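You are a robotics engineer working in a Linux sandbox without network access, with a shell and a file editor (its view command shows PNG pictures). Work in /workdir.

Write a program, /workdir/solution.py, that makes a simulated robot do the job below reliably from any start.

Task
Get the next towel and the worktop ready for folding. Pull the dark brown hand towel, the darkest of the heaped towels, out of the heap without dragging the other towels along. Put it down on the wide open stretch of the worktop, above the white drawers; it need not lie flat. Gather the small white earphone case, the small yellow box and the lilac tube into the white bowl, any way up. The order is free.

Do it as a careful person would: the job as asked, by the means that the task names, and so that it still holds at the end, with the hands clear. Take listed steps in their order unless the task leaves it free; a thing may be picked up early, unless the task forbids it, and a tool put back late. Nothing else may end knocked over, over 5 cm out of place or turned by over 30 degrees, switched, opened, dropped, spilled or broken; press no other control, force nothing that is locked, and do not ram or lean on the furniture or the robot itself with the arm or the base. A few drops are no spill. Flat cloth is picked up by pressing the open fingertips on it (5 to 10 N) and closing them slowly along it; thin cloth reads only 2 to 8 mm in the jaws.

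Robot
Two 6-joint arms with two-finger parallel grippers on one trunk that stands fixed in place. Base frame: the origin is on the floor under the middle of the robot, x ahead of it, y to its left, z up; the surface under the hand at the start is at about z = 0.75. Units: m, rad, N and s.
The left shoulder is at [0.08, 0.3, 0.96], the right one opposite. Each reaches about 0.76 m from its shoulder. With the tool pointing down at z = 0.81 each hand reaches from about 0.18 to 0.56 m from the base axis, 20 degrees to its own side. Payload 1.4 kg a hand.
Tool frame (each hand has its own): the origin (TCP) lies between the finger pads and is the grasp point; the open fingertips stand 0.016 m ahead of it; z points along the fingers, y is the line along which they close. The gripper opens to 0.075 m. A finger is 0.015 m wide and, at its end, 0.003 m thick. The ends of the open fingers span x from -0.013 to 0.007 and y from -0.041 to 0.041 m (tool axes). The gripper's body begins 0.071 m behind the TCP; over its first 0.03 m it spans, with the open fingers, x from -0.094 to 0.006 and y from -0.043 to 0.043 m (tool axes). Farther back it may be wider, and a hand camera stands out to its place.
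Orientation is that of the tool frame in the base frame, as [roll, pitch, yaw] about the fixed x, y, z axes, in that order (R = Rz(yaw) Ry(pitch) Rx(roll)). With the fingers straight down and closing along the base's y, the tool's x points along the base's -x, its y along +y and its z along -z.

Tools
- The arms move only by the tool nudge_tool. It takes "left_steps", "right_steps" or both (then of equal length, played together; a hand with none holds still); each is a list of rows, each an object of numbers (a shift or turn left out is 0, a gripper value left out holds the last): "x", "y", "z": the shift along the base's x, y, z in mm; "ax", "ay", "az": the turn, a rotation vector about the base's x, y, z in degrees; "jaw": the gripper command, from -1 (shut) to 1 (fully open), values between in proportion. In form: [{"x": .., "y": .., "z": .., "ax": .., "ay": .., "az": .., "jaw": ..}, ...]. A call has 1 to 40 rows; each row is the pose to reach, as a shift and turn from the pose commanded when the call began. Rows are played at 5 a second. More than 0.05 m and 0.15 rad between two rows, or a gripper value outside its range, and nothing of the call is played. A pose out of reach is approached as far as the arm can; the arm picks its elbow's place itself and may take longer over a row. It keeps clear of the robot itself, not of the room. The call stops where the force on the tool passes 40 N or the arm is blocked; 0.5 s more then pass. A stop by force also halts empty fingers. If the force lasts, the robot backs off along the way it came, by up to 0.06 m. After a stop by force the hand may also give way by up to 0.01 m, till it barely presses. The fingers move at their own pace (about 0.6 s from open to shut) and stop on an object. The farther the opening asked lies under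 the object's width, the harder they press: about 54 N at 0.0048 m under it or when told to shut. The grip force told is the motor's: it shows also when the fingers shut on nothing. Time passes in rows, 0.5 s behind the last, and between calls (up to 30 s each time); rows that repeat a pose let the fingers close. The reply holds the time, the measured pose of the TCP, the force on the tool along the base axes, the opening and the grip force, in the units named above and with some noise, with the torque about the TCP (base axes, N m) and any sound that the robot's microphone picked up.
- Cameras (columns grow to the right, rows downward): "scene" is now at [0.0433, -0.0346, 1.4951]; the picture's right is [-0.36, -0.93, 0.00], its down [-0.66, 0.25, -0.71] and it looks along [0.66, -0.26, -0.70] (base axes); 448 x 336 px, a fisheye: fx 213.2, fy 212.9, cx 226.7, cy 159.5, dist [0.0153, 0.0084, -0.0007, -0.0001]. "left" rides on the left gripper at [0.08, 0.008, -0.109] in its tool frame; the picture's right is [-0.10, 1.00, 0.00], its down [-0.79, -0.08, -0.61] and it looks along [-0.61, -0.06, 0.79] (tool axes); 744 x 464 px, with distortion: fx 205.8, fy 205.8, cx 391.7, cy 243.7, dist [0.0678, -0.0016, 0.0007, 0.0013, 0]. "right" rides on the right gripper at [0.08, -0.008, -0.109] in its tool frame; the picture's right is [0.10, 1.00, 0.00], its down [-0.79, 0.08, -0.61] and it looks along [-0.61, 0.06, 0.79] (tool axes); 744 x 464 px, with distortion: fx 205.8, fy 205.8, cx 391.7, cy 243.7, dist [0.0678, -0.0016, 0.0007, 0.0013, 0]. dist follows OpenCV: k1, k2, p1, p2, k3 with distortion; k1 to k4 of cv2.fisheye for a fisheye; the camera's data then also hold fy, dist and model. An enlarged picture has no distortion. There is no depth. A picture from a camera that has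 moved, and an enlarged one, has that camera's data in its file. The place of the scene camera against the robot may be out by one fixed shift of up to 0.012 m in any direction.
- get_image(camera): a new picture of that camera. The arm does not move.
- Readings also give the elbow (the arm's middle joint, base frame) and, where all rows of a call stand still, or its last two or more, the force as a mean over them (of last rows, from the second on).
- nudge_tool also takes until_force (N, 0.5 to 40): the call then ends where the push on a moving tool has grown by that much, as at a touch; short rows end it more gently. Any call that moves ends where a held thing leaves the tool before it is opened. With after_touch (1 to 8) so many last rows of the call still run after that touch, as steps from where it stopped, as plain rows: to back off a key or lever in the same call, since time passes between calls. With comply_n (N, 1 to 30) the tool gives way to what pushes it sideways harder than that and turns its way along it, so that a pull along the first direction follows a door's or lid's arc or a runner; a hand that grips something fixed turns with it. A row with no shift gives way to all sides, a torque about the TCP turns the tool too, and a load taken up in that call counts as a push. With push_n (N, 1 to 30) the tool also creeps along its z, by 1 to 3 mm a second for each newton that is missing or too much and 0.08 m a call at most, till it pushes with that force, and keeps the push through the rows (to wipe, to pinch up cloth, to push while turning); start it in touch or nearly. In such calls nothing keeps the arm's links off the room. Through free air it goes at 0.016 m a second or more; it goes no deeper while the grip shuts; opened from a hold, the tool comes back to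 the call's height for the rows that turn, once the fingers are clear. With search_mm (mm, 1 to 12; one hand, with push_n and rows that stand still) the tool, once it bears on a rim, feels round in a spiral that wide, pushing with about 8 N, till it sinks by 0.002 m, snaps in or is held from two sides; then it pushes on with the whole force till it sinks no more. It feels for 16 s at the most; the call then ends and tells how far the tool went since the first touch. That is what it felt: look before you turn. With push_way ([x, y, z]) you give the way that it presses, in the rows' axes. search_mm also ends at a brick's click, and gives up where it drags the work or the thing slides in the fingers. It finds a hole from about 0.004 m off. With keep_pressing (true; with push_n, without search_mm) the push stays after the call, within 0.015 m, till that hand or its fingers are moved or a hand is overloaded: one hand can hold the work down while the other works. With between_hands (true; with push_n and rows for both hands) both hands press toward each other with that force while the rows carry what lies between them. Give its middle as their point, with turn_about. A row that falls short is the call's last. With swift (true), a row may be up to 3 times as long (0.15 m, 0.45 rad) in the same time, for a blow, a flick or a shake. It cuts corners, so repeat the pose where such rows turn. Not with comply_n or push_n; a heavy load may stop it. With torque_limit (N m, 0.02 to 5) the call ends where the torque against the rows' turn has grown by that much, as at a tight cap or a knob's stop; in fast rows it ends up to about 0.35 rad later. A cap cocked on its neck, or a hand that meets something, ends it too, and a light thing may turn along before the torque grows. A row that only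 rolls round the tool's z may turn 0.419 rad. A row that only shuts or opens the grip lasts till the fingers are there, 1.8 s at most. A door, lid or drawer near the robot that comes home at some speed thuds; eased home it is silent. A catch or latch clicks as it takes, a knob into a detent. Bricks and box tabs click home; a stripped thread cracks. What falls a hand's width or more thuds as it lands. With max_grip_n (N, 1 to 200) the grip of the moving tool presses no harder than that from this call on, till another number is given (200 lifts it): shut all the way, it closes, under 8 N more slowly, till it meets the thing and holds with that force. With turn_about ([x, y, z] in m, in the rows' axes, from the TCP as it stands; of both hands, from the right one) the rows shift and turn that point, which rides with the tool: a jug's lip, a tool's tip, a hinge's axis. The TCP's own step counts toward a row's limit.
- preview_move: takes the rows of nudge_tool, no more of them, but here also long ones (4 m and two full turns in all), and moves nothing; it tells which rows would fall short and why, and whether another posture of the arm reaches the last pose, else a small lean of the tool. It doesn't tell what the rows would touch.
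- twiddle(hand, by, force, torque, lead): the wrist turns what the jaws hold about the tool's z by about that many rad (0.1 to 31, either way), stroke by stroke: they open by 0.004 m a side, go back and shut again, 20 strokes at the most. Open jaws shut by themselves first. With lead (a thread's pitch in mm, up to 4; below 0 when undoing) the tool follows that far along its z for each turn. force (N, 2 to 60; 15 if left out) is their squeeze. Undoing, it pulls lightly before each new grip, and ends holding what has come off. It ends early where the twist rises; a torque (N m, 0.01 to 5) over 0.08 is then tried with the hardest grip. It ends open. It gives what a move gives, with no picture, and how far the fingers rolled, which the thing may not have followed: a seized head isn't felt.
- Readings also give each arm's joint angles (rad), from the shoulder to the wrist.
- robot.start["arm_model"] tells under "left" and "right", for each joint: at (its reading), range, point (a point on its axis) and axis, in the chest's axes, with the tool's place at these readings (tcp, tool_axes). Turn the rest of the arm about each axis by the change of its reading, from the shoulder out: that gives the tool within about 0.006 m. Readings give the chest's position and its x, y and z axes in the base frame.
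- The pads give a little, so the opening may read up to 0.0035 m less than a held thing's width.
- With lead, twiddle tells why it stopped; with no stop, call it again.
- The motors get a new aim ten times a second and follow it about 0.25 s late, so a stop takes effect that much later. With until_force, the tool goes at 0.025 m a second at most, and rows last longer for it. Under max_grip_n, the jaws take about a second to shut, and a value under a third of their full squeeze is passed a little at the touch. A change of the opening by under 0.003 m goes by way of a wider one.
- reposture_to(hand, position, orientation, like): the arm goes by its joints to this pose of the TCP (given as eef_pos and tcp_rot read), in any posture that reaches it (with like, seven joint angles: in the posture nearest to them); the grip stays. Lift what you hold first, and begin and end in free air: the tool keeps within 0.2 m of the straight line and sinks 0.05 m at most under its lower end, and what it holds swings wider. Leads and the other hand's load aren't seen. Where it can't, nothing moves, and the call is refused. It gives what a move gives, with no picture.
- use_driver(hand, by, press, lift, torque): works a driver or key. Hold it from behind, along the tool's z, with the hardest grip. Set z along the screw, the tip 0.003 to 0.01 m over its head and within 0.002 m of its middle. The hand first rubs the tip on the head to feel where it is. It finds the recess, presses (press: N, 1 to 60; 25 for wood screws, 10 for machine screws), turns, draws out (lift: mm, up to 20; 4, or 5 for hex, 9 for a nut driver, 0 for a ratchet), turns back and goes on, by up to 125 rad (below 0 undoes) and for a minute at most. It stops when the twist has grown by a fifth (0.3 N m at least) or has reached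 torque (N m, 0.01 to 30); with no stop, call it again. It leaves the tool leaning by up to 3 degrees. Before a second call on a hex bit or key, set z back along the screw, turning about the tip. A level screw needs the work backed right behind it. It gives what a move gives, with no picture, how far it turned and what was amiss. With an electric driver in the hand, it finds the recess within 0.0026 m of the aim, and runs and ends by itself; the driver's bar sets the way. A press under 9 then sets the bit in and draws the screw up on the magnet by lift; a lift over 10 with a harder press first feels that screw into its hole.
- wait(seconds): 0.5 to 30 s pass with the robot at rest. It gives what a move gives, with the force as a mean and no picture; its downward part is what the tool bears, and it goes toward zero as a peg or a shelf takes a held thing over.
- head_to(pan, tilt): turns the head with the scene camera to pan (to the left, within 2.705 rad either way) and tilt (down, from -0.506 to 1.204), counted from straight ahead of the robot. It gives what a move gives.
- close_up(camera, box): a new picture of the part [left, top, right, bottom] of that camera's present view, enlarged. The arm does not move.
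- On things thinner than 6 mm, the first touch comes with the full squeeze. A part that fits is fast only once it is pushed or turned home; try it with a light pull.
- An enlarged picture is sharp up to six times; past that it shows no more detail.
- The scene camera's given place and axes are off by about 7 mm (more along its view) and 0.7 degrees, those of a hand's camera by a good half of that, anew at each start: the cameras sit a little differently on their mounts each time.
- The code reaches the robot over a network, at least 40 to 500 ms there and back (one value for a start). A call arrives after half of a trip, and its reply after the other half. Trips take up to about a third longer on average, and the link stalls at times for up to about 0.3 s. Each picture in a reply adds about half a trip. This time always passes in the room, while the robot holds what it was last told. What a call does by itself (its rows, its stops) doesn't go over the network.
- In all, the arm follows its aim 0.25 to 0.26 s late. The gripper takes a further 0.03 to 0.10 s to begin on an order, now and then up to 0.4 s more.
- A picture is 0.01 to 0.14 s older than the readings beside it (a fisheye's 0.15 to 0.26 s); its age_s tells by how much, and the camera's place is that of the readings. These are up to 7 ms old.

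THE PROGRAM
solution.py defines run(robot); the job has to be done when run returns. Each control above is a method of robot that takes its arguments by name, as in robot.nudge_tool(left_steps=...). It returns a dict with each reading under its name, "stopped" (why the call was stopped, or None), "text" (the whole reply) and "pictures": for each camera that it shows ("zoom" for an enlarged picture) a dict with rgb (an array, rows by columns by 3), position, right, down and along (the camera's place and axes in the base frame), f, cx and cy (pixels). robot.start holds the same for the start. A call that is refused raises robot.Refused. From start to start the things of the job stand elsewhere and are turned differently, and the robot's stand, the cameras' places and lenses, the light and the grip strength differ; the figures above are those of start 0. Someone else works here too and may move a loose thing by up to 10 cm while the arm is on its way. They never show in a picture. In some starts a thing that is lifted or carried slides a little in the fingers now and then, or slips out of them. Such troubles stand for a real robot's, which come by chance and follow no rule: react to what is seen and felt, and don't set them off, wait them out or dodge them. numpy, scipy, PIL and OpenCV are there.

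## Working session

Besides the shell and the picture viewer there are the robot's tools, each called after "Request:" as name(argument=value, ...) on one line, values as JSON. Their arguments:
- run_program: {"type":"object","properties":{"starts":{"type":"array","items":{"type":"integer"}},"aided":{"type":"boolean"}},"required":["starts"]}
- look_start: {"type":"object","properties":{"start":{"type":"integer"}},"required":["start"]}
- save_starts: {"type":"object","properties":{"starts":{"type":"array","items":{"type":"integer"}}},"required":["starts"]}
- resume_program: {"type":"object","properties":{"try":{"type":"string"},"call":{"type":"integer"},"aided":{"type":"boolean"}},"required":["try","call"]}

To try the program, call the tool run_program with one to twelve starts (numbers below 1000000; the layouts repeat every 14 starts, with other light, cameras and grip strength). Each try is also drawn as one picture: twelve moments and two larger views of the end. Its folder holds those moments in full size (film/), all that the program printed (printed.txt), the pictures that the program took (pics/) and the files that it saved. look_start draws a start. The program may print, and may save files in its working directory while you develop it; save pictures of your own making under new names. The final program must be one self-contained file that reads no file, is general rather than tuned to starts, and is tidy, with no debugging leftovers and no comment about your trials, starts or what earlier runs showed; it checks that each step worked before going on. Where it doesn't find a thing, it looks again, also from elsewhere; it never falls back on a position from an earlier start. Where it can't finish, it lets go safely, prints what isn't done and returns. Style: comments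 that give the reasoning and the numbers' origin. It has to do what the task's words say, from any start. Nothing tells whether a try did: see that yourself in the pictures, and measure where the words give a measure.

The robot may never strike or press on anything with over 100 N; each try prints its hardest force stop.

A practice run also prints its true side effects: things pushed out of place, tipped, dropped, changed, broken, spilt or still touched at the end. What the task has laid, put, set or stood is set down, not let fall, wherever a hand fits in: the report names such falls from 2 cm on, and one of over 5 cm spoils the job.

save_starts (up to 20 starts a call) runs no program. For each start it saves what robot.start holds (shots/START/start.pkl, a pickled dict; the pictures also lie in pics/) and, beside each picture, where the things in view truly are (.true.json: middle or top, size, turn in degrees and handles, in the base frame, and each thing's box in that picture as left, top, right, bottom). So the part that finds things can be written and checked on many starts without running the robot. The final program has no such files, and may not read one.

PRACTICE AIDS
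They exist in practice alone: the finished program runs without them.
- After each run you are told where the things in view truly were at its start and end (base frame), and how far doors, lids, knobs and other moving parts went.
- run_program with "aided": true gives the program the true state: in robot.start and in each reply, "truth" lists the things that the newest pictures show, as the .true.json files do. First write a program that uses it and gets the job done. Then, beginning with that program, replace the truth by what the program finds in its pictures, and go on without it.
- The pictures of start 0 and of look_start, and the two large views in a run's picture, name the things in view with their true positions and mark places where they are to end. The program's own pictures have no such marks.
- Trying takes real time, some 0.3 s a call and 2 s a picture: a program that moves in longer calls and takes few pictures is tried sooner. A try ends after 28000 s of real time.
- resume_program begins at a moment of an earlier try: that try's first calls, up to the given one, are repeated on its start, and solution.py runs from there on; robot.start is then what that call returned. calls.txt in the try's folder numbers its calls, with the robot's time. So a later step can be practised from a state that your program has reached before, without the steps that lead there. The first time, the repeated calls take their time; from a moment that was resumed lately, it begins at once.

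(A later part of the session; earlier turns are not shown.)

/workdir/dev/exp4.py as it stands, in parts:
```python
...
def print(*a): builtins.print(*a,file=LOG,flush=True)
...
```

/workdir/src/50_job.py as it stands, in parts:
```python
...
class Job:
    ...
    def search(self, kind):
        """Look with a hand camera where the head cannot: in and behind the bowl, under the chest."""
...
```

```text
truly, at the end (base frame, m): dark brown hand towel middle [0.601, -0.37, 0.78], its own corners [[0.667, -0.419, 0.753], [0.603, -0.266, 0.754], [0.57, -0.359, 0.753], [0.719, -0.424, 0.753]], 20% lying open; folding top top [0.537, -0.311, 0.75], turned -135.0 degrees; white earphone case middle [0.492, 0.052, 0.77], turned 20.0 degrees; white bowl middle [0.485, 0.067, 0.781], turned 86.0 degrees; yellow plaster box middle [0.464, 0.091, 0.775], turned 135.0 degrees; lilac hand cream tube middle [0.478, 0.041, 0.792], turned 133.0 degrees; slate grey hand towel middle [0.143, -0.726, 0.805], its own corners [[0.292, -0.784, 0.816], [0.015, -0.576, 0.734], [-0.055, -0.705, 0.819], [0.167, -0.939, 0.753]], 26% lying open; dark mauve bath towel middle [0.116, -0.789, 0.783], its own corners [[0.376, -0.762, 0.754], [-0.107, -0.793, 0.753], [-0.092, -0.699, 0.808], [0.339, -0.713, 0.826]], 12% lying open; black brush case middle [-0.213, -0.649, 0.788], turned -135.0 degrees; mauve grey bath towel middle [0.089, -0.883, 0.815], its own corners [[0.339, -0.823, 0.754], [-0.13, -0.743, 0.811], [-0.146, -0.826, 0.814], [0.343, -0.845, 0.829]], 13% lying open; clear box lid middle [-0.272, -0.701, 0.833], turned to -0.0 degrees (shut 0.0, open 100.0); grey make-up box middle [-0.259, -0.694, 0.786], turned -135.0 degrees; clear storage box middle [-0.271, -0.702, 0.79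], turned -135.0 degrees; face towel carton middle [-0.312, -0.752, 0.789], turned -135.0 degrees
truly, parts that move: top white drawer unit drawer slides from 0 (shut) to 475 (open) mm: 0 at the start, 0 to 0 on the way, 0 at the end; clear box lid turns from 0 (shut) to 100 (open) degrees: -0 at the start, -0 to -0 on the way, -0 at the end; second white drawer unit drawer slides from 0 (shut) to 475 (open) mm: -0 at the start, -0 to -0 on the way, -0 at the end; third white drawer unit drawer slides from 0 (shut) to 475 (open) mm: 0 at the start, 0 to 0 on the way, 0 at the end; trolley castor turns from 0 (shut) to 360 (open) degrees: 0 at the start, 0 to 0 on the way, 0 at the end; trolley wheel turns from 0 (shut) to 360 (open) degrees: 0 at the start, 0 to 0 on the way, 0 at the end; right white cupboard door turns from 0 (shut) to 108 (open) degrees: 0 at the start, 0 to 0 on the way, 0 at the end; left arm of the rose gold glasses turns from 0 (shut) to 90 (open) degrees: 0.5 at the start, 0.5 to 0.8 on the way, 0.8 at the end
Done.

start 59: the program ran to its end; ended at 161 s after 126 calls; force stops 0; side effects: none; picture: runs/014_start59/film.png
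truly, at the start (base frame, m): dark brown hand towel middle [0.309, -0.735, 0.763], its own corners [[0.274, -0.887, 0.753], [0.143, -0.615, 0.754], [0.143, -0.685, 0.754], [0.241, -0.89, 0.759]], 27% lying open; folding top top [0.573, -0.276, 0.75], turned -135.0 degrees; white earphone case middle [0.366, -0.054, 0.763], turned 166.0 degrees; white bowl middle [0.508, 0.107, 0.781], turned 43.0 degrees; yellow plaster box middle [0.327, -0.173, 0.763], turned 77.0 degrees; lilac hand cream tube middle [0.487, -0.203, 0.758], turned 178.0 degrees; top white drawer unit drawer middle [0.353, -0.24, 0.639], slid to 0.0 (shut 0.0, open 0.475); slate grey hand towel middle [0.172, -0.699, 0.816], its own corners [[0.312, -0.777, 0.837], [0.051, -0.541, 0.735], [-0.019, -0.669, 0.819], [0.194, -0.922, 0.753]], 26% lying open
truly, at the end (base frame, m): dark brown hand towel middle [0.672, -0.305, 0.782], its own corners [[0.762, -0.261, 0.753], [0.612, -0.305, 0.753], [0.659, -0.372, 0.753], [0.724, -0.297, 0.753]], 19% lying open; folding top top [0.573, -0.276, 0.75], turned -135.0 degrees; white earphone case middle [0.507, 0.123, 0.77], turned -179.0 degrees; white bowl middle [0.508, 0.107, 0.781], turned 43.0 degrees; yellow plaster box middle [0.506, 0.079, 0.776], turned 119.0 degrees; lilac hand cream tube middle [0.482, 0.114, 0.792], turned 135.0 degrees; slate grey hand towel middle [0.179, -0.689, 0.804], its own corners [[0.329, -0.747, 0.817], [0.05, -0.541, 0.734], [-0.02, -0.67, 0.819], [0.203, -0.902, 0.753]], 26% lying open; dark mauve bath towel middle [0.152, -0.754, 0.783], its own corners [[0.412, -0.734, 0.754], [-0.071, -0.757, 0.753], [-0.057, -0.664, 0.808], [0.378, -0.677, 0.825]], 12% lying open; black brush case middle [-0.178, -0.614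, 0.788], turned -135.0 degrees; clear box lid middle [-0.237, -0.666, 0.833], turned to -0.0 degrees (shut 0.0, open 100.0); mauve grey bath towel middle [0.125, -0.848, 0.815], its own corners [[0.376, -0.787, 0.758], [-0.095, -0.708, 0.811], [-0.111, -0.791, 0.814], [0.379, -0.809, 0.831]], 13% lying open; grey make-up box middle [-0.223, -0.659, 0.786], turned -135.0 degrees; clear storage box middle [-0.235, -0.667, 0.79], turned -135.0 degrees; face towel carton middle [-0.276, -0.716, 0.789], turned -135.0 degrees; black lipstick middle [0.028, -0.97, 0.825], turned -35.0 degrees; black hair clip middle [-0.187, -0.873, 0.758], turned -151.0 degrees
truly, parts that move: top white drawer unit drawer slides from 0 (shut) to 475 (open) mm: 0 at the start, 0 to 0 on the way, 0 at the end; clear box lid turns from 0 (shut) to 100 (open) degrees: -0 at the start, -0 to -0 on the way, -0 at the end; second white drawer unit drawer slides from 0 (shut) to 475 (open) mm: -0 at the start, -0 to -0 on the way, -0 at the end; trolley castor turns from 0 (shut) to 360 (open) degrees: 0 at the start, 0 to 0 on the way, 0 at the end; trolley wheel turns from 0 (shut) to 360 (open) degrees: 0 at the start, 0 to 0 on the way, 0 at the end; third white drawer unit drawer slides from 0 (shut) to 475 (open) mm: 0 at the start, 0 to 0 on the way, 0 at the end; right white cupboard door turns from 0 (shut) to 108 (open) degrees: 0 at the start, 0 to 0 on the way, 0 at the end; left arm of the rose gold glasses turns from 0 (shut) to 90 (open) degrees: 0.5 at the start, 0.5 to 0.8 on the way, 0.8 at the end
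Done.

start 61: the program ran to its end; ended at 161 s after 141 calls; force stops 0; side effects: none; picture: runs/014_start61/film.png
truly, at the start (base frame, m): dark brown hand towel middle [0.274, -0.77, 0.763], its own corners [[0.238, -0.922, 0.753], [0.108, -0.651, 0.754], [0.108, -0.721, 0.754], [0.205, -0.925, 0.759]], 27% lying open; folding top top [0.537, -0.311, 0.75], turned -135.0 degrees; white earphone case middle [0.248, -0.134, 0.763], turned 66.0 degrees; white bowl middle [0.494, 0.084, 0.781], turned -142.0 degrees; yellow plaster box middle [0.334, -0.095, 0.763], turned 169.0 degrees; lilac hand cream tube middle [0.408, -0.261, 0.758], turned -147.0 degrees; top white drawer unit drawer middle [0.318, -0.275, 0.639], slid to 0.0 (shut 0.0, open 0.475)
truly, at the end (base frame, m): dark brown hand towel middle [0.624, -0.361, 0.788], its own corners [[0.786, -0.281, 0.754], [0.57, -0.336, 0.753], [0.579, -0.457, 0.755], [0.733, -0.364, 0.754]], 17% lying open; folding top top [0.537, -0.311, 0.75], turned -135.0 degrees; white earphone case middle [0.498, 0.063, 0.773], turned -177.0 degrees; white bowl middle [0.494, 0.083, 0.781], turned -143.0 degrees; yellow plaster box middle [0.499, 0.098, 0.772], turned -92.0 degrees; lilac hand cream tube middle [0.468, 0.066, 0.791], turned -48.0 degrees; slate grey hand towel middle [0.144, -0.725, 0.804], its own corners [[0.295, -0.783, 0.816], [0.015, -0.576, 0.734], [-0.055, -0.705, 0.819], [0.167, -0.939, 0.753]], 26% lying open; dark mauve bath towel middle [0.117, -0.789, 0.783], its own corners [[0.38, -0.77, 0.754], [-0.107, -0.793, 0.753], [-0.092, -0.699, 0.808], [0.343, -0.713, 0.825]], 12% lying open; black brush case middle [-0.213, -0.649, 0.788], turned -135.0 degrees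; mauve grey bath towel middle [0.09, -0.883, 0.815], its own corners [[0.34, -0.824, 0.755], [-0.13, -0.743, 0.811], [-0.146, -0.826, 0.814], [0.343, -0.845, 0.83]], 13% lying open; clear box lid middle [-0.272, -0.701, 0.833], turned to -0.0 degrees (shut 0.0, open 100.0); grey make-up box middle [-0.259, -0.694, 0.786], turned -135.0 degrees; clear storage box middle [-0.271, -0.702, 0.79], turned -135.0 degrees
truly, parts that move: top white drawer unit drawer slides from 0 (shut) to 475 (open) mm: 0 at the start, 0 to 0 on the way, 0 at the end; clear box lid turns from 0 (shut) to 100 (open) degrees: -0 at the start, -0 to -0 on the way, -0 at the end; second white drawer unit drawer slides from 0 (shut) to 475 (open) mm: -0 at the start, -0 to -0 on the way, -0 at the end; third white drawer unit drawer slides from 0 (shut) to 475 (open) mm: 0 at the start, 0 to 0 on the way, 0 at the end; trolley castor turns from 0 (shut) to 360 (open) degrees: 0 at the start, 0 to 0 on the way, 0 at the end; trolley wheel turns from 0 (shut) to 360 (open) degrees: 0 at the start, 0 to 0 on the way, 0 at the end; right white cupboard door turns from 0 (shut) to 108 (open) degrees: 0 at the start, 0 to 0 on the way, 0 at the end; left arm of the rose gold glasses turns from 0 (shut) to 90 (open) degrees: 0.5 at the start, 0.5 to 0.8 on the way, 0.8 at the end
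Done.

start 62: the program ran to its end; ended at 145 s after 124 calls; force stops 0; side effects: none; picture: runs/014_start62/film.png
truly, at the start (base frame, m): dark brown hand towel middle [0.274, -0.77, 0.763], its own corners [[0.238, -0.922, 0.753], [0.108, -0.651, 0.754], [0.108, -0.721, 0.754], [0.205, -0.925, 0.759]], 27% lying open; folding top top [0.537, -0.311, 0.75], turned -135.0 degrees; white earphone case middle [0.268, -0.255, 0.763], turned 116.0 degrees; white bowl middle [0.473, 0.094, 0.781], turned 142.0 degrees; yellow plaster box middle [0.351, -0.108, 0.763], turned 174.0 degrees; lilac hand cream tube middle [0.373, -0.229, 0.758], turned 76.0 degrees; top white drawer unit drawer middle [0.318, -0.275, 0.639], slid to 0.0 (shut 0.0, open 0.475)
truly, at the end (base frame, m): dark brown hand towel middle [0.619, -0.35, 0.783], its own corners [[0.671, -0.303, 0.753], [0.632, -0.277, 0.754], [0.478, -0.436, 0.754], [0.689, -0.381, 0.753]], 19% lying open; folding top top [0.537, -0.311, 0.75], turned -135.0 degrees; white earphone case middle [0.481, 0.079, 0.773], turned -161.0 degrees; white bowl middle [0.473, 0.094, 0.781], turned 142.0 degrees; yellow plaster box middle [0.468, 0.121, 0.776], turned 131.0 degrees; lilac hand cream tube middle [0.473, 0.085, 0.793], turned 135.0 degrees; slate grey hand towel middle [0.142, -0.724, 0.804], its own corners [[0.291, -0.782, 0.818], [0.013, -0.577, 0.733], [-0.055, -0.705, 0.819], [0.166, -0.94, 0.753]], 26% lying open; dark mauve bath towel middle [0.115, -0.789, 0.783], its own corners [[0.374, -0.759, 0.754], [-0.107, -0.792, 0.753], [-0.092, -0.699, 0.808], [0.338, -0.71, 0.826]], 12% lying open; black brush case middle [-0.213, -0.649, 0.788], turned -135.0 degrees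; mauve grey bath towel middle [0.089, -0.883, 0.814], its own corners [[0.339, -0.825, 0.754], [-0.129, -0.743, 0.811], [-0.147, -0.826, 0.813], [0.342, -0.842, 0.827]], 13% lying open; clear box lid middle [-0.272, -0.701, 0.833], turned to -0.0 degrees (shut 0.0, open 100.0); grey make-up box middle [-0.259, -0.694, 0.786], turned -135.0 degrees; clear storage box middle [-0.271, -0.702, 0.79], turned -135.0 degrees; face towel carton middle [-0.312, -0.752, 0.789], turned -135.0 degrees; black lipstick middle [-0.007, -1.006, 0.825], turned -35.0 degrees
truly, parts that move: top white drawer unit drawer slides from 0 (shut) to 475 (open) mm: 0 at the start, 0 to 0 on the way, 0 at the end; clear box lid turns from 0 (shut) to 100 (open) degrees: -0 at the start, -0 to -0 on the way, -0 at the end; second white drawer unit drawer slides from 0 (shut) to 475 (open) mm: -0 at the start, -0 to -0 on the way, -0 at the end; third white drawer unit drawer slides from 0 (shut) to 475 (open) mm: 0 at the start, 0 to 0 on the way, 0 at the end; trolley castor turns from 0 (shut) to 360 (open) degrees: 0 at the start, 0 to 0 on the way, 0 at the end; trolley wheel turns from 0 (shut) to 360 (open) degrees: 0 at the start, 0 to 0 on the way, 0 at the end; right white cupboard door turns from 0 (shut) to 108 (open) degrees: 0 at the start, 0 to 0 on the way, 0 at the end; left arm of the rose gold glasses turns from 0 (shut) to 90 (open) degrees: 0.5 at the start, 0.5 to 0.7 on the way, 0.7 at the end
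Done.

start 63: the program ran to its end; ended at 165 s after 149 calls; force stops 0; side effects: none; picture: runs/014_start63/film.png
truly, at the start (base frame, m): dark brown hand towel middle [0.345, -0.77, 0.763], its own corners [[0.309, -0.922, 0.753], [0.178, -0.651, 0.754], [0.178, -0.721, 0.754], [0.276, -0.925, 0.759]], 27% lying open; folding top top [0.608, -0.311, 0.75], turned -135.0 degrees; white earphone case middle [0.344, -0.177, 0.763], turned -49.0 degrees; white bowl middle [0.53, 0.065, 0.781], turned -146.0 degrees; yellow plaster box middle [0.388, -0.05, 0.763], turned 98.0 degrees; lilac hand cream tube middle [0.47, -0.182, 0.758], turned -49.0 degrees; top white drawer unit drawer middle [0.388, -0.275, 0.639], slid to 0.0 (shut 0.0, open 0.475)
truly, at the end (base frame, m): dark brown hand towel middle [0.621, -0.386, 0.781], its own corners [[0.671, -0.43, 0.754], [0.668, -0.287, 0.754], [0.57, -0.332, 0.753], [0.702, -0.449, 0.758]], 20% lying open; folding top top [0.608, -0.311, 0.75], turned -135.0 degrees; white earphone case middle [0.532, 0.051, 0.77], turned 17.0 degrees; white bowl middle [0.53, 0.065, 0.781], turned -146.0 degrees; yellow plaster box middle [0.513, 0.088, 0.774], turned 127.0 degrees; lilac hand cream tube middle [0.514, 0.037, 0.792], turned -48.0 degrees; slate grey hand towel middle [0.213, -0.724, 0.804], its own corners [[0.363, -0.781, 0.816], [0.085, -0.577, 0.734], [0.015, -0.705, 0.819], [0.239, -0.937, 0.753]], 26% lying open; black brush case middle [-0.143, -0.649, 0.788], turned -135.0 degrees; clear box lid middle [-0.201, -0.701, 0.833], turned to -0.0 degrees (shut 0.0, open 100.0); dark mauve bath towel middle [0.187, -0.788, 0.783], its own corners [[0.446, -0.764, 0.754],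 [-0.036, -0.793, 0.753], [-0.022, -0.699, 0.808], [0.409, -0.709, 0.826]], 12% lying open; grey make-up box middle [-0.188, -0.694, 0.786], turned -135.0 degrees; clear storage box middle [-0.2, -0.702, 0.79], turned -135.0 degrees; mauve grey bath towel middle [0.161, -0.882, 0.815], its own corners [[0.41, -0.82, 0.756], [-0.059, -0.743, 0.811], [-0.076, -0.826, 0.814], [0.414, -0.843, 0.83]], 13% lying open; face towel carton middle [-0.241, -0.752, 0.789], turned -135.0 degrees
truly, parts that move: top white drawer unit drawer slides from 0 (shut) to 475 (open) mm: 0 at the start, 0 to 0 on the way, 0 at the end; clear box lid turns from 0 (shut) to 100 (open) degrees: -0 at the start, -0 to -0 on the way, -0 at the end; second white drawer unit drawer slides from 0 (shut) to 475 (open) mm: -0 at the start, -0 to -0 on the way, -0 at the end; third white drawer unit drawer slides from 0 (shut) to 475 (open) mm: 0 at the start, 0 to 0 on the way, 0 at the end; trolley castor turns from 0 (shut) to 360 (open) degrees: 0 at the start, 0 to 0 on the way, 0 at the end; trolley wheel turns from 0 (shut) to 360 (open) degrees: 0 at the start, 0 to 0 on the way, 0 at the end; right white cupboard door turns from 0 (shut) to 108 (open) degrees: 0 at the start, 0 to 0 on the way, 0 at the end; left arm of the rose gold glasses turns from 0 (shut) to 90 (open) degrees: 0.5 at the start, 0.5 to 0.7 on the way, 0.7 at the end
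Done.

start 64: the program ran to its end; ended at 167 s after 129 calls; force stops 0; side effects: none; picture: runs/014_start64/film.png
truly, at the start (base frame, m): dark brown hand towel middle [0.309, -0.735, 0.763], its own corners [[0.274, -0.887, 0.753], [0.143, -0.615, 0.754], [0.143, -0.685, 0.754], [0.241, -0.89, 0.759]], 27% lying open; folding top top [0.573, -0.276, 0.75], turned -135.0 degrees; white earphone case middle [0.3, -0.171, 0.763], turned 60.0 degrees; white bowl middle [0.481, 0.03, 0.781], turned 47.0 degrees; yellow plaster box middle [0.374, -0.064, 0.763], turned -139.0 degrees; lilac hand cream tube middle [0.391, -0.184, 0.758], turned -147.0 degrees; top white drawer unit drawer middle [0.353, -0.24, 0.639], slid to 0.0 (shut 0.0, open 0.475); slate grey hand towel middle [0.172, -0.699, 0.816], its own corners [[0.312, -0.777, 0.837], [0.051, -0.541, 0.735], [-0.019, -0.669, 0.819], [0.194, -0.922, 0.753]], 26% lying open
truly, at the end (base frame, m): dark brown hand towel middle [0.631, -0.357, 0.784], its own corners [[0.65, -0.419, 0.753], [0.609, -0.306, 0.753], [0.642, -0.324, 0.768], [0.697, -0.459, 0.755]], 18% lying open; folding top top [0.573, -0.276, 0.75], turned -135.0 degrees; white earphone case middle [0.489, 0.017, 0.772], turned 11.0 degrees; white bowl middle [0.481, 0.03, 0.781], turned 47.0 degrees; yellow plaster box middle [0.445, 0.039, 0.778], turned 165.0 degrees; lilac hand cream tube middle [0.471, 0.003, 0.792], turned -37.0 degrees; slate grey hand towel middle [0.179, -0.689, 0.804], its own corners [[0.33, -0.745, 0.814], [0.051, -0.541, 0.735], [-0.02, -0.67, 0.819], [0.203, -0.904, 0.753]], 26% lying open; dark mauve bath towel middle [0.153, -0.753, 0.783], its own corners [[0.416,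 -0.737, 0.754], [-0.071, -0.757, 0.753], [-0.057, -0.664, 0.808], [0.378, -0.677, 0.826]], 12% lying open; black brush case middle [-0.178, -0.614, 0.788], turned -135.0 degrees; mauve grey bath towel middle [0.125, -0.848, 0.815], its own corners [[0.378, -0.793, 0.754], [-0.094, -0.707, 0.811], [-0.111, -0.791, 0.814], [0.379, -0.809, 0.829]], 14% lying open; clear box lid middle [-0.237, -0.666, 0.833], turned to -0.0 degrees (shut 0.0, open 100.0); grey make-up box middle [-0.223, -0.659, 0.786], turned -135.0 degrees; clear storage box middle [-0.235, -0.667, 0.79], turned -135.0 degrees; face towel carton middle [-0.276, -0.716, 0.789], turned -135.0 degrees; black lipstick middle [0.028, -0.97, 0.825], turned -35.0 degrees; black hair clip middle [-0.187, -0.873, 0.758], turned -151.0 degrees
truly, parts that move: top white drawer unit drawer slides from 0 (shut) to 475 (open) mm: 0 at the start, 0 to 0 on the way, 0 at the end; clear box lid turns from 0 (shut) to 100 (open) degrees: -0 at the start, -0 to -0 on the way, -0 at the end; second white drawer unit drawer slides from 0 (shut) to 475 (open) mm: -0 at the start, -0 to -0 on the way, -0 at the end; third white drawer unit drawer slides from 0 (shut) to 475 (open) mm: 0 at the start, 0 to 0 on the way, 0 at the end; trolley castor turns from 0 (shut) to 360 (open) degrees: 0 at the start, 0 to 0 on the way, 0 at the end; trolley wheel turns from 0 (shut) to 360 (open) degrees: 0 at the start, 0 to 0 on the way, 0 at the end; right white cupboard door turns from 0 (shut) to 108 (open) degrees: 0 at the start, 0 to 0 on the way, 0 at the end; left arm of the rose gold glasses turns from 0 (shut) to 90 (open) degrees: 0.5 at the start, 0.5 to 0.8 on the way, 0.8 at the end
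Done.

start 65: the program ran to its end; ended at 184 s after 148 calls; force stops 1, the hardest at 40 N; side effects: none; picture: runs/014_start65/film.png
truly, at the start (base frame, m): dark brown hand towel middle [0.309, -0.735, 0.763], its own corners [[0.274, -0.887, 0.753], [0.143, -0.615, 0.754], [0.143, -0.685, 0.754], [0.241, -0.89, 0.759]], 27% lying open; folding top top [0.573, -0.276, 0.75], turned -135.0 degrees; white earphone case middle [0.249, -0.222, 0.763], turned -42.0 degrees; white bowl middle [0.511, 0.038, 0.781], turned -175.0 degrees; yellow plaster box middle [0.361, -0.047, 0.763], turned -117.0 degrees; lilac hand cream tube middle [0.306, -0.156, 0.758], turned 167.0 degrees; top white drawer unit drawer middle [0.353, -0.24, 0.639], slid to 0.0 (shut 0.0, open 0.475); slate grey hand towel middle [0.172, -0.699, 0.816], its own corners [[0.312, -0.777, 0.837], [0.051, -0.541, 0.735], [-0.019, -0.669, 0.819], [0.194, -0.922, 0.753]], 26% lying open
truly, at the end (base frame, m): dark brown hand towel middle [0.632, -0.373, 0.783], its own corners [[0.645, -0.361, 0.753], [0.622, -0.304, 0.754], [0.503, -0.388, 0.753], [0.709, -0.4, 0.754]], 17% lying open; folding top top [0.573, -0.276, 0.75], turned -135.0 degrees; white earphone case middle [0.518, 0.019, 0.773], turned 8.0 degrees; white bowl middle [0.511, 0.038, 0.781], turned -175.0 degrees; yellow plaster box middle [0.497, 0.057, 0.774], turned -72.0 degrees; lilac hand cream tube middle [0.515, 0.019, 0.795], turned 110.0 degrees; slate grey hand towel middle [0.178, -0.69, 0.804], its own corners [[0.327, -0.747, 0.815], [0.049, -0.541, 0.733], [-0.02, -0.67, 0.819], [0.202, -0.903, 0.753]], 26% lying open; dark mauve bath towel middle [0.151, -0.754, 0.783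], its own corners [[0.41, -0.725, 0.754], [-0.071, -0.757, 0.753], [-0.057, -0.664, 0.808], [0.374, -0.676, 0.824]], 12% lying open; black brush case middle [-0.178, -0.614, 0.788], turned -135.0 degrees; mauve grey bath towel middle [0.125, -0.848, 0.814], its own corners [[0.373, -0.786, 0.755], [-0.094, -0.707, 0.811], [-0.111, -0.791, 0.814], [0.378, -0.808, 0.83]], 13% lying open; clear box lid middle [-0.237, -0.666, 0.833], turned to -0.0 degrees (shut 0.0, open 100.0); grey make-up box middle [-0.223, -0.659, 0.786], turned -135.0 degrees; clear storage box middle [-0.235, -0.667, 0.79], turned -135.0 degrees; face towel carton middle [-0.276, -0.716, 0.789], turned -135.0 degrees; black lipstick middle [0.028, -0.97, 0.825], turned -35.0 degrees; black hair clip middle [-0.187, -0.873, 0.758], turned -151.0 degrees
truly, parts that move: top white drawer unit drawer slides from 0 (shut) to 475 (open) mm: 0 at the start, 0 to 0 on the way, 0 at the end; clear box lid turns from 0 (shut) to 100 (open) degrees: -0 at the start, -0 to -0 on the way, -0 at the end; second white drawer unit drawer slides from 0 (shut) to 475 (open) mm: -0 at the start, -0 to -0 on the way, -0 at the end; third white drawer unit drawer slides from 0 (shut) to 475 (open) mm: 0 at the start, 0 to 0 on the way, 0 at the end; trolley castor turns from 0 (shut) to 360 (open) degrees: 0 at the start, 0 to 0 on the way, 0 at the end; trolley wheel turns from 0 (shut) to 360 (open) degrees: 0 at the start, 0 to 0 on the way, 0 at the end; right white cupboard door turns from 0 (shut) to 108 (open) degrees: 0 at the start, 0 to 0 on the way, 0 at the end; left arm of the rose gold glasses turns from 0 (shut) to 90 (open) degrees: 0.5 at the start, 0.5 to 0.8 on the way, 0.8 at the end
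lilac tube: stopped in row 5 (left hand): the force on the tool passed its limit at 40 N (the readings are from after the stop); the commanded pose is now the measured one
Done.

start 66: the program ran to its end; ended at 146 s after 124 calls; force stops 0; side effects: none; picture: runs/014_start66/film.png
truly, at the start (base frame, m): dark brown hand towel middle [0.309, -0.806, 0.763], its own corners [[0.274, -0.958, 0.753], [0.143, -0.686, 0.754], [0.143, -0.756, 0.754], [0.241, -0.961, 0.759]], 27% lying open; folding top top [0.573, -0.346, 0.75], turned -135.0 degrees; white earphone case middle [0.267, -0.209, 0.763], turned -158.0 degrees; white bowl middle [0.547, -0.043, 0.781], turned 47.0 degrees; yellow plaster box middle [0.391, -0.151, 0.763], turned 38.0 degrees; lilac hand cream tube middle [0.457, -0.22, 0.758], turned 23.0 degrees; top white drawer unit drawer middle [0.353, -0.31, 0.639], slid to 0.0 (shut 0.0, open 0.475); slate grey hand towel middle [0.172, -0.77, 0.816], its own corners [[0.312, -0.848, 0.837], [0.051, -0.611, 0.735], [-0.019, -0.74, 0.819], [0.194, -0.993, 0.753]], 26% lying open
truly, at the end (base frame, m): dark brown hand towel middle [0.567, -0.444, 0.775], its own corners [[0.625, -0.432, 0.753], [0.583, -0.353, 0.753], [0.475, -0.405, 0.753], [0.641, -0.51, 0.753]], 23% lying open; folding top top [0.573, -0.346, 0.75], turned -135.0 degrees; white earphone case middle [0.541, -0.055, 0.77], turned -180.0 degrees; white bowl middle [0.546, -0.042, 0.781], turned 47.0 degrees; yellow plaster box middle [0.533, -0.011, 0.776], turned 115.0 degrees; lilac hand cream tube middle [0.534, -0.055, 0.792], turned 117.0 degrees; slate grey hand towel middle [0.177, -0.758, 0.804], its own corners [[0.325, -0.813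, 0.816], [0.048, -0.613, 0.732], [-0.02, -0.74, 0.819], [0.202, -0.974, 0.753]], 26% lying open; black brush case middle [-0.178, -0.684, 0.788], turned -135.0 degrees; dark mauve bath towel middle [0.151, -0.822, 0.783], its own corners [[0.408, -0.792, 0.754], [-0.071, -0.828, 0.753], [-0.057, -0.734, 0.808], [0.371, -0.742, 0.826]], 12% lying open; clear box lid middle [-0.237, -0.736, 0.833], turned to -0.0 degrees (shut 0.0, open 100.0); grey make-up box middle [-0.223, -0.73, 0.786], turned -135.0 degrees; mauve grey bath towel middle [0.125, -0.918, 0.814], its own corners [[0.375, -0.859, 0.754], [-0.094, -0.778, 0.811], [-0.111, -0.861, 0.813], [0.378, -0.877, 0.824]], 13% lying open; clear storage box middle [-0.235, -0.738, 0.79], turned -135.0 degrees; face towel carton middle [-0.276, -0.787, 0.789], turned -135.0 degrees
truly, parts that move: top white drawer unit drawer slides from 0 (shut) to 475 (open) mm: 0 at the start, 0 to 0 on the way, 0 at the end; clear box lid turns from 0 (shut) to 100 (open) degrees: -0 at the start, -0 to -0 on the way, -0 at the end; second white drawer unit drawer slides from 0 (shut) to 475 (open) mm: -0 at the start, -0 to -0 on the way, -0 at the end; third white drawer unit drawer slides from 0 (shut) to 475 (open) mm: 0 at the start, 0 to 0 on the way, 0 at the end; trolley castor turns from 0 (shut) to 360 (open) degrees: 0 at the start, 0 to 0 on the way, 0 at the end; trolley wheel turns from 0 (shut) to 360 (open) degrees: 0 at the start, 0 to 0 on the way, 0 at the end; right white cupboard door turns from 0 (shut) to 108 (open) degrees: 0 at the start, 0 to 0 on the way, 0 at the end; left arm of the rose gold glasses turns from 0 (shut) to 90 (open) degrees: 0.5 at the start, 0.5 to 0.7 on the way, 0.7 at the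 end
Done.

start 68: the program ran to its end; ended at 169 s after 140 calls; force stops 0; side effects: none; picture: runs/014_start68/film.png
truly, at the start (base frame, m): dark brown hand towel middle [0.309, -0.735, 0.763], its own corners [[0.274, -0.887, 0.753], [0.143, -0.615, 0.754], [0.143, -0.685, 0.754], [0.241, -0.89, 0.759]], 27% lying open; folding top top [0.573, -0.276, 0.75], turned -135.0 degrees; white earphone case middle [0.391, -0.107, 0.763], turned 41.0 degrees; white bowl middle [0.52, 0.151, 0.781], turned -58.0 degrees; yellow plaster box middle [0.336, -0.057, 0.763], turned 147.0 degrees; lilac hand cream tube middle [0.508, -0.115, 0.758], turned 22.0 degrees; top white drawer unit drawer middle [0.353, -0.24, 0.639], slid to 0.0 (shut 0.0, open 0.475)
truly, at the end (base frame, m): dark brown hand towel middle [0.633, -0.302, 0.781], its own corners [[0.702, -0.362, 0.753], [0.567, -0.169, 0.754], [0.566, -0.296, 0.754], [0.764, -0.36, 0.753]], 19% lying open; folding top top [0.573, -0.276, 0.75], turned -135.0 degrees; white earphone case middle [0.514, 0.169, 0.77], turned -160.0 degrees; white bowl middle [0.52, 0.151, 0.781], turned -58.0 degrees; yellow plaster box middle [0.531, 0.134, 0.773], turned -78.0 degrees; lilac hand cream tube middle [0.504, 0.126, 0.791], turned -41.0 degrees; slate grey hand towel middle [0.178, -0.69, 0.804], its own corners [[0.328, -0.748, 0.815], [0.049, -0.541, 0.734], [-0.02, -0.67, 0.819], [0.202, -0.905, 0.753]], 26% lying open; dark mauve bath towel middle [0.152, -0.754, 0.783], its own corners [[0.411, -0.73, 0.754], [-0.071, -0.757, 0.753], [-0.057, -0.664, 0.808], [0.375, -0.678, 0.828]], 12% lying open; black brush case middle [-0.178, -0.614, 0.788], turned -135.0 degrees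; mauve grey bath towel middle [0.125, -0.848, 0.815], its own corners [[0.375, -0.79, 0.754], [-0.094, -0.707, 0.811], [-0.111, -0.791, 0.813], [0.379, -0.81, 0.83]], 13% lying open; clear box lid middle [-0.237, -0.666, 0.833], turned to -0.0 degrees (shut 0.0, open 100.0); grey make-up box middle [-0.223, -0.659, 0.786], turned -135.0 degrees; clear storage box middle [-0.235, -0.667, 0.79], turned -135.0 degrees; face towel carton middle [-0.276, -0.716, 0.789], turned -135.0 degrees; black lipstick middle [0.028, -0.97, 0.825], turned -35.0 degrees; black hair clip middle [-0.187, -0.873, 0.758], turned -151.0 degrees
truly, parts that move: top white drawer unit drawer slides from 0 (shut) to 475 (open) mm: 0 at the start, 0 to 0 on the way, 0 at the end; clear box lid turns from 0 (shut) to 100 (open) degrees: -0 at the start, -0 to -0 on the way, -0 at the end; trolley castor turns from 0 (shut) to 360 (open) degrees: 0 at the start, 0 to 0 on the way, 0 at the end; second white drawer unit drawer slides from 0 (shut) to 475 (open) mm: -0 at the start, -0 to -0 on the way, -0 at the end; trolley wheel turns from 0 (shut) to 360 (open) degrees: 0 at the start, 0 to 0 on the way, 0 at the end; right white cupboard door turns from 0 (shut) to 108 (open) degrees: 0 at the start, 0 to 0 on the way, 0 at the end; third white drawer unit drawer slides from 0 (shut) to 475 (open) mm: 0 at the start, 0 to 0 on the way, 0 at the end; left arm of the rose gold glasses turns from 0 (shut) to 90 (open) degrees: 0.5 at the start, 0.5 to 0.7 on the way, 0.7 at the end
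Done.
```

```bash
cd /workdir && python3 dev/rel.py runs/014_*; grep -n "passed its limit" runs/014_start65/log.txt | cut -c1-20; grep -B16 -A3 "passed its limit" runs/014_start65/log.txt | cut -c1-220
```

```text
014_start55 case l l12 z30 +12 held 34/4 end 20/0 | box r l32 z30 +10 held 39/22 end 27/20 | tube r l20 z48 +5 held 44/12 end 42/0
014_start56 case r l44 z32 +23 held 49/24 end 20/0 | case r l44 z32 +4 held 31/25 end 20/0 | box l l44 z41 +8 held 35/17 end 23/15 | tube r l40 z48 +9 held 47/22 end 42/0
014_start57 case r l28 z33 +9 held 29/20 end 20/0 | box r l28 z33 +29 held 53/13 end 27/73 | tube r l20 z55 +6 held 45/13 end 42/14
014_start58 case r l24 z35 +8 held 29/14 end 20/0 | box r l24 z34 +13 held 35/14 end 25/21 | tube r l16 z54 +3 held 43/5 end 43/5
014_start59 case l l8 z33 +10 held 35/2 end 20/0 | box r l28 z38 +3 held 36/18 end 26/14 | tube r l28 z50 +5 held 43/11 end 43/11
014_start61 case l l32 z21 +13 held 37/5 end 23/6 | box l l8 z33 +14 held 36/1 end 23/5 | tube r l24 z56 +9 held 43/12 end 43/12
014_start62 case r l24 z26 +7 held 29/17 end 23/6 | box r l24 z30 +5 held 31/14 end 26/11 | tube r l20 z50 +8 held 46/10 end 43/9
014_start63 case r l32 z31 +7 held 27/9 end 20/0 | box l l12 z30 +5 held 30/2 end 24/21 | tube r l24 z56 +3 held 43/2 end 43/2
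014_start64 case r l16 z32 +26 held 26/12 end 22/4 | box r l16 z32 +20 held 45/2 end 28/24 | box r l16 z33 +16 held 42/1 end 28/24 | tube r l12 z49 +6 held 43/10 end 43/10
014_start65 case r l20 z33 +6 held 35/30 end 23/11 | box l l12 z34 +2 held 31/2 end 24/15 | tube r l16 z49 +3 held 45/6 end 45/6
014_start66 case r l16 z35 +6 held 34/25 end 20/0 | box r l20 z32 +9 held 36/11 end 27/18 | tube r l12 z50 +4 held 43/2 end 43/2
014_start68 case l l4 z36 +14 held 43/5 end 20/0 | box l l8 z29 +6 held 26/10 end 24/8 | tube r l36 z52 +17 held 50/11 end 41/7
107:[  82.3 r  181] 
[  71.0 r  162] #58 get_image {'camera': 'left'}
[  71.0 r  162] find_bowl pic [0.521 0.039] 0.120 [0.476 0.06  0.879] -> ([0.502 0.034], 0.759, [-0.013 -0.052], 0.773)
[  71.0 r  163] find_thing pic case [0.502 0.034] 0.050 ([0.502 0.034], 0.759, [-0.013 -0.052], 0.773) -> ([0.511 0.013], 0.157, 1.101)
[  71.0 r  163] find_thing pic box [0.502 0.034] 0.050 ([0.502 0.034], 0.759, [-0.013 -0.052], 0.773) -> ([0.492 0.05 ], 0.262, 0.739)
[  71.0 r  163] plan_grasp right tube ([ 0.293 -0.159], 1.414, 0.937) ([0.521 0.039], 0.750, [0.    0.001], 0.886) [] None -> (P([ 0.293 -0.159  0.767] lean 10 hd 81), 1.414, tube, 0.055, 0.349)
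[  71.0 r  163] plan_grasp left tube ([ 0.293 -0.159], 1.414, 0.937) ([0.521 0.039], 0.750, [0.    0.001], 0.886) [] None -> (P([ 0.293 -0.159  0.767] lean 20 hd -99), 4.555, tube, 0.055, 0.339)
[  71.0 r  163] plan_grasp left tube ([ 0.293 -0.159], 1.414, 0.937) ([0.521 0.039], 0.750, [0.    0.001], 0.886) [] None -> (P([ 0.293 -0.159  0.767] lean 20 hd -99), 4.555, tube, 0.055, 0.339)
[  73.4 r  165] #59 left 1 rows at [0.477 0.059 0.881] w 0.0553 g 0.0 F [6.4, -2.8, 0.9]  
[  77.6 r  170] #61 left 17 rows at [ 0.294 -0.157  0.88 ] w 0.0553 g 0.0 F [-1.7, 3.1, -0.2]  
[  77.6 r  174] #62 get_image {'camera': 'left'}
[  77.6 r  174] find_thing pic tube [ 0.293 -0.159] 0.130 ([0.521 0.039], 0.750, [0.    0.001], 0.886) -> ([ 0.309 -0.177], 1.257, 0.957)
[  77.6 r  174] plan_grasp left tube ([ 0.309 -0.177], 1.257, 0.957) ([0.521 0.039], 0.750, [0.    0.001], 0.886) [] arr -> (P([ 0.309 -0.177  0.767] lean 30 hd -108), 4.398, tube, 0.055, 0.649)
[  79.9 r  177] #64 left 5 rows at [ 0.308 -0.18   0.829] w 0.0553 g 0.1 F [0.7, -0.8, 1.2]  
[  79.9 r  179] #65 get_image {'camera': 'left'}
[  79.9 r  179] find_thing pic tube [ 0.309 -0.177] 0.040 -> ([ 0.308 -0.176], 1.309, 0.943)
[  79.9 r  179] plan_grasp left tube ([ 0.308 -0.176], 1.309, 0.943) ([0.521 0.039], 0.750, [0.    0.001], 0.886) [] arr -> (P([ 0.308 -0.176  0.767] lean 30 hd -105), 4.451, tube, 0.055, 0.497)
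[  82.3 r  181] #67 left 5 rows at [ 0.307 -0.178  0.774] w 0.0553 g 0.1 F [0.3, -0.2, 1.1] stopped in row 5 (left hand): the force on the tool passed its limit at 40 N (the readings are from after the stop); the command
[  84.0 r  183] #68 wait {'seconds': 1}
[  85.6 r  186] #70 left 4 rows at [ 0.296 -0.159  0.878] w 0.0553 g 0.0 F [3.2, -5.4, -2.1]  
[  90.5 r  191] #72 left 20 rows at [0.287 0.431 1.011] w 0.0553 g 0.0 F [2.5, 1.0, 1.3]  
```

```bash
cd /workdir && cat > dev/desc.py <<'EOF'
"""force at the end of each descent to a thing, against the force before it"""
import re,sys,numpy as np
for d in sys.argv[1:]:
    L=open(d+'/log.txt').read().split('\n'); out=[]
    for i,l in enumerate(L):
        m=re.search(r'straddle  (\w+) (\w+) -> \(\(P\(\[(.*?)\] lean (\d+)',l)
        if m:
            rows=[x for x in L[:i] if 'rows at' in x][-2:]
            F=[np.array(eval(re.search(r'F (\[.*?\])',x)[1])) for x in rows]; z=float(re.search(r'at \[(.*?)\]',rows[1])[1].split()[2])
            out.append(f"{m[2][0]}{m[1][0]} l{m[4]} dz{(z-float(m[3].split()[2]))*1000:.0f} Fz{F[0][2]:.0f}>{F[1][2]:.0f} |{np.linalg.norm(F[1]-F[0]):.0f}|")
    print(d[5:],'  '.join(out))
EOF
python3 dev/desc.py runs/014_* runs/013_* runs/012_*
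```

```text
014_start55 cl l12 dz3 Fz2>4 |13|  br l10 dz1 Fz4>2 |4|  tr l10 dz1 Fz0>2 |5|
014_start56 cl l30 dz9 Fz1>4 |9|  cr l20 dz2 Fz2>2 |1|  bl l30 dz6 Fz2>5 |4|  tr l20 dz4 Fz0>1 |10|
014_start57 cr l10 dz4 Fz2>2 |1|  br l10 dz2 Fz-0>2 |9|  tr l10 dz2 Fz2>4 |2|
014_start58 cr l10 dz3 Fz2>3 |5|  br l10 dz3 Fz3>5 |4|  tr l10 dz2 Fz2>4 |4|
014_start59 cl l10 dz12 Fz-1>1 |7|  br l10 dz1 Fz3>6 |3|  tr l20 dz1 Fz0>4 |7|
014_start61 cl l30 dz1 Fz2>5 |3|  bl l10 dz11 Fz-0>2 |8|  tr l10 dz3 Fz2>5 |3|
014_start62 cr l10 dz1 Fz3>3 |2|  br l10 dz0 Fz2>6 |5|  tr l10 dz4 Fz2>2 |4|
014_start63 cr l20 dz4 Fz0>3 |4|  bl l10 dz3 Fz2>5 |11|  tr l20 dz3 Fz2>5 |3|
014_start64 cr l0 dz3 Fz1>2 |3|  br l20 dz3 Fz1>4 |4|  tr l0 dz1 Fz1>5 |4|
014_start65 cr l10 dz2 Fz2>1 |1|  bl l10 dz2 Fz2>4 |7|  tr l10 dz0 Fz3>4 |1|
014_start66 cr l10 dz2 Fz0>1 |2|  br l10 dz0 Fz2>3 |1|  tr l10 dz0 Fz1>2 |3|
014_start68 cl l12 dz9 Fz-0>1 |3|  bl l0 dz8 Fz0>1 |5|  tr l20 dz2 Fz2>1 |1|
013_start29 cr l10 dz5 Fz0>3 |7|  br l10 dz1 Fz2>4 |2|  tr l10 dz2 Fz2>4 |2|
013_start33 cl l30 dz0 Fz0>2 |2|  bl l30 dz0 Fz1>3 |5|  tr l10 dz3 Fz2>5 |3|
013_start36 cr l10 dz4 Fz2>2 |1|  bl l10 dz2 Fz1>3 |3|  tr l10 dz4 Fz2>2 |2|
013_start40 cr l20 dz3 Fz2>4 |2|  bl l0 dz4 Fz0>4 |12|  tr l21 dz15 Fz-1>2 |12|  tr l30 dz4 Fz2>6 |4|
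013_start41 cl l10 dz6 Fz-0>2 |6|  br l0 dz3 Fz0>1 |5|  tr l10 dz-1 Fz1>2 |1|
013_start45 cl l10 dz2 Fz1>6 |5|  br l20 dz3 Fz2>3 |3|  tr l20 dz1 Fz2>4 |3|  tr l20 dz1 Fz2>4 |3|
013_start51 cr l10 dz3 Fz1>2 |1|  bl l10 dz3 Fz2>4 |3|  tl l30 dz6 Fz2>5 |2|
013_start54 cl l6 dz6 Fz1>3 |3|  bl l0 dz8 Fz0>2 |12|  tr l21 dz2 Fz3>2 |2|
012_start33 cr l10 dz4 Fz1>7 |6|  bl l10 dz1 Fz2>2 |6|  tr l10 dz3 Fz1>6 |5|
012_start42 cr l20 dz3 Fz3>3 |2|  br l20 dz1 Fz2>3 |2|  tr l20 dz12 Fz0>3 |9|
012_start43 cr l10 dz6 Fz3>6 |4|  br l10 dz1 Fz2>5 |5|  tr l10 dz2 Fz3>4 |3|
012_start44 cr l10 dz2 Fz4>1 |4|  bl l0 dz10 Fz0>2 |4|  tr l10 dz2 Fz2>4 |3|
012_start45 cl l10 dz3 Fz3>4 |2|  br l20 dz3 Fz2>3 |2|  tr l20 dz1 Fz2>3 |3|
012_start48 cr l10 dz2 Fz3>2 |1|  br l10 dz4 Fz2>3 |3|  tr l10 dz2 Fz1>2 |5|
012_start49 cr l20 dz4 Fz2>2 |2|  bl l10 dz3 Fz2>4 |5|  tr l20 dz3 Fz3>6 |4|
012_start50 cr l10 dz3 Fz2>2 |2|  br l10 dz2 Fz1>5 |4|  tr l10 dz1 Fz2>5 |2|
012_start51 cr l10 dz3 Fz2>1 |3|  bl l10 dz2 Fz1>5 |7|  tl l10 dz5 Fz2>2 |2|
012_start52 cr l10 dz2 Fz1>2 |2|  br l10 dz0 Fz2>2 |3|  tr l10 dz0 Fz1>1 |4|
012_start53 cr l0 dz3 Fz3>1 |2|  br l0 dz1 Fz2>4 |2|  tr l0 dz0 Fz3>2 |1|
012_start54 cl l12 dz7 Fz2>6 |4|  bl l0 dz4 Fz2>5 |5|  tr l20 dz11 Fz-1>2 |9|
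```

```bash
cd /workdir && python3 - <<'EOF'
import re,glob,numpy as np
for d in sorted(glob.glob('runs/014_*')):
    T={};out=[]
    for l in open(d+'/log.txt'):
        m=re.search(r'TRUTH (?:white earphone|yellow plaster|lilac hand cream|white) (\w+) \[(.*)\] yaw (\S+) tilt (\S+)',l)
        if m: T[m[1]]=np.array(eval(m[2]))
        m=re.search(r'find_thing pic (case|box) \[(.*?)\] 0.050 .* -> (.*)',l)
        if m:
            b=np.array(m[2].split(),float); t=T[m[1]][:2]-T['bowl'][:2]
            if m[3]=='None': out.append(f"{m[1]} None")
            else:
                r=re.search(r'\(\[(.*?)\], (\S+), (\S+)\)',m[3]); e=(np.array(r[1].split(),float)-b-t)*1000
                out.append(f"{m[1]} {e[0]:.0f},{e[1]:.0f} s{float(r[3]):.2f}")
    print(d[9:],' | '.join(out[:3]))
EOF
grep "plan_release\|find_bowl\|0.050 (\|TRUTH [wy]" runs/014_start57/log.txt | cut -c17-260 | sed 's/(\[[0-9. -]*\], 0.7[0-9]*, \[[^]]*\], [0-9.]*) \(.*->\)/B \1/' | sed -n 8,26p
```

```text
start55 case 2,1 s0.81 | case 0,-1 s0.90 | box 19,3 s0.70
start56 case None | case 5,-6 s0.80 | box 8,-7 s0.69
start57 case 0,0 s0.89 | case 4,-1 s0.80 | box 9,4 s0.60
start58 case 0,1 s0.91 | case 2,0 s0.81 | box 15,6 s0.66
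start59 case 0,2 s0.91 | case 2,0 s0.69 | box 0,0 s0.62
start61 case 4,1 s0.99 | case 4,-2 s1.15 | box 1,-1 s0.95
start62 case 2,3 s0.92 | case 0,1 s0.84 | box 9,9 s0.92
start63 case -1,0 s0.92 | case -1,-1 s0.99 | box 13,3 s0.67
start64 case 2,2 s0.91 | case 7,0 s0.71 | box 7,-3 s0.93
start65 case 1,0 s0.95 | case 0,-4 s1.10 | box 4,-3 s0.74
start66 case 1,0 s0.86 | case 1,-1 s0.94 | box 13,2 s0.65
start68 case 2,1 s1.08 | case 4,2 s1.14 | box 3,5 s0.91
      TRUTH white earphone case [0.525, -0.029, 0.879] yaw -175.0 tilt 16
find_bowl pic [ 0.555 -0.002] 0.120 -> ([0.557 0.006], 0.755, [ 0.006 -0.048], 0.748)
plan_release right case arr B [] arr -> (P([ 0.54  -0.014  0.893] lean 28 hd 2), P([ 0.565 -0.014  0.783] lean 28 hd 2), (case, [ 0.011 -0.02 ], 0.028, 0.038))
      TRUTH white earphone case [0.557, -0.018, 0.792] yaw -174.0 tilt 19
      TRUTH white earphone case [0.56, -0.018, 0.779] yaw -174.0 tilt 20
      TRUTH white earphone case [0.56, -0.013, 0.772] yaw -175.0 tilt 4
      TRUTH white earphone case [0.558, -0.016, 0.77] yaw -172.0 tilt 0
find_bowl pic [ 0.555 -0.002] 0.120 [ 0.537 -0.016  0.881] -> ([0.557 0.005], 0.755, [ 0.036 -0.042], 0.846)
find_thing pic case [0.557 0.005] 0.050 B -> ([ 0.559 -0.013], 0.157, 0.886)
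      TRUTH yellow plaster box [0.437, -0.163, 0.858] yaw 72.0 tilt 3
plan_release right box arr B [(case, [ 0.557 -0.02 ], 0.157, 0.034)] None -> (P([0.529 0.006 0.89 ] lean 28 hd 31), P([0.551 0.019 0.78 ] lean 28 hd 31), (box, [-0.002  0.022], 0.541, 0.038))
      TRUTH yellow plaster box [0.527, -0.004, 0.877] yaw 123.0 tilt 20
find_bowl pic [ 0.555 -0.002] 0.120 -> ([0.556 0.007], 0.755, [ 0.025 -0.025], 0.787)
plan_release right box arr B [(case, [ 0.558 -0.011], 0.157, 0.034)] arr -> (P([0.53  0.015 0.893] lean 28 hd 32), P([0.551 0.028 0.783] lean 28 hd 32), (box, [-0.002  0.022], 0.555, 0.038))
      TRUTH white earphone case [0.563, -0.012, 0.77] yaw -171.0 tilt 0
      TRUTH yellow plaster box [0.55, 0.019, 0.805] yaw 124.0 tilt 18
      TRUTH yellow plaster box [0.552, 0.021, 0.803] yaw 124.0 tilt 13
      TRUTH yellow plaster box [0.557, 0.023, 0.785] yaw 133.0 tilt 45
      TRUTH white earphone case [0.557, -0.015, 0.77] yaw -172.0 tilt 0
```

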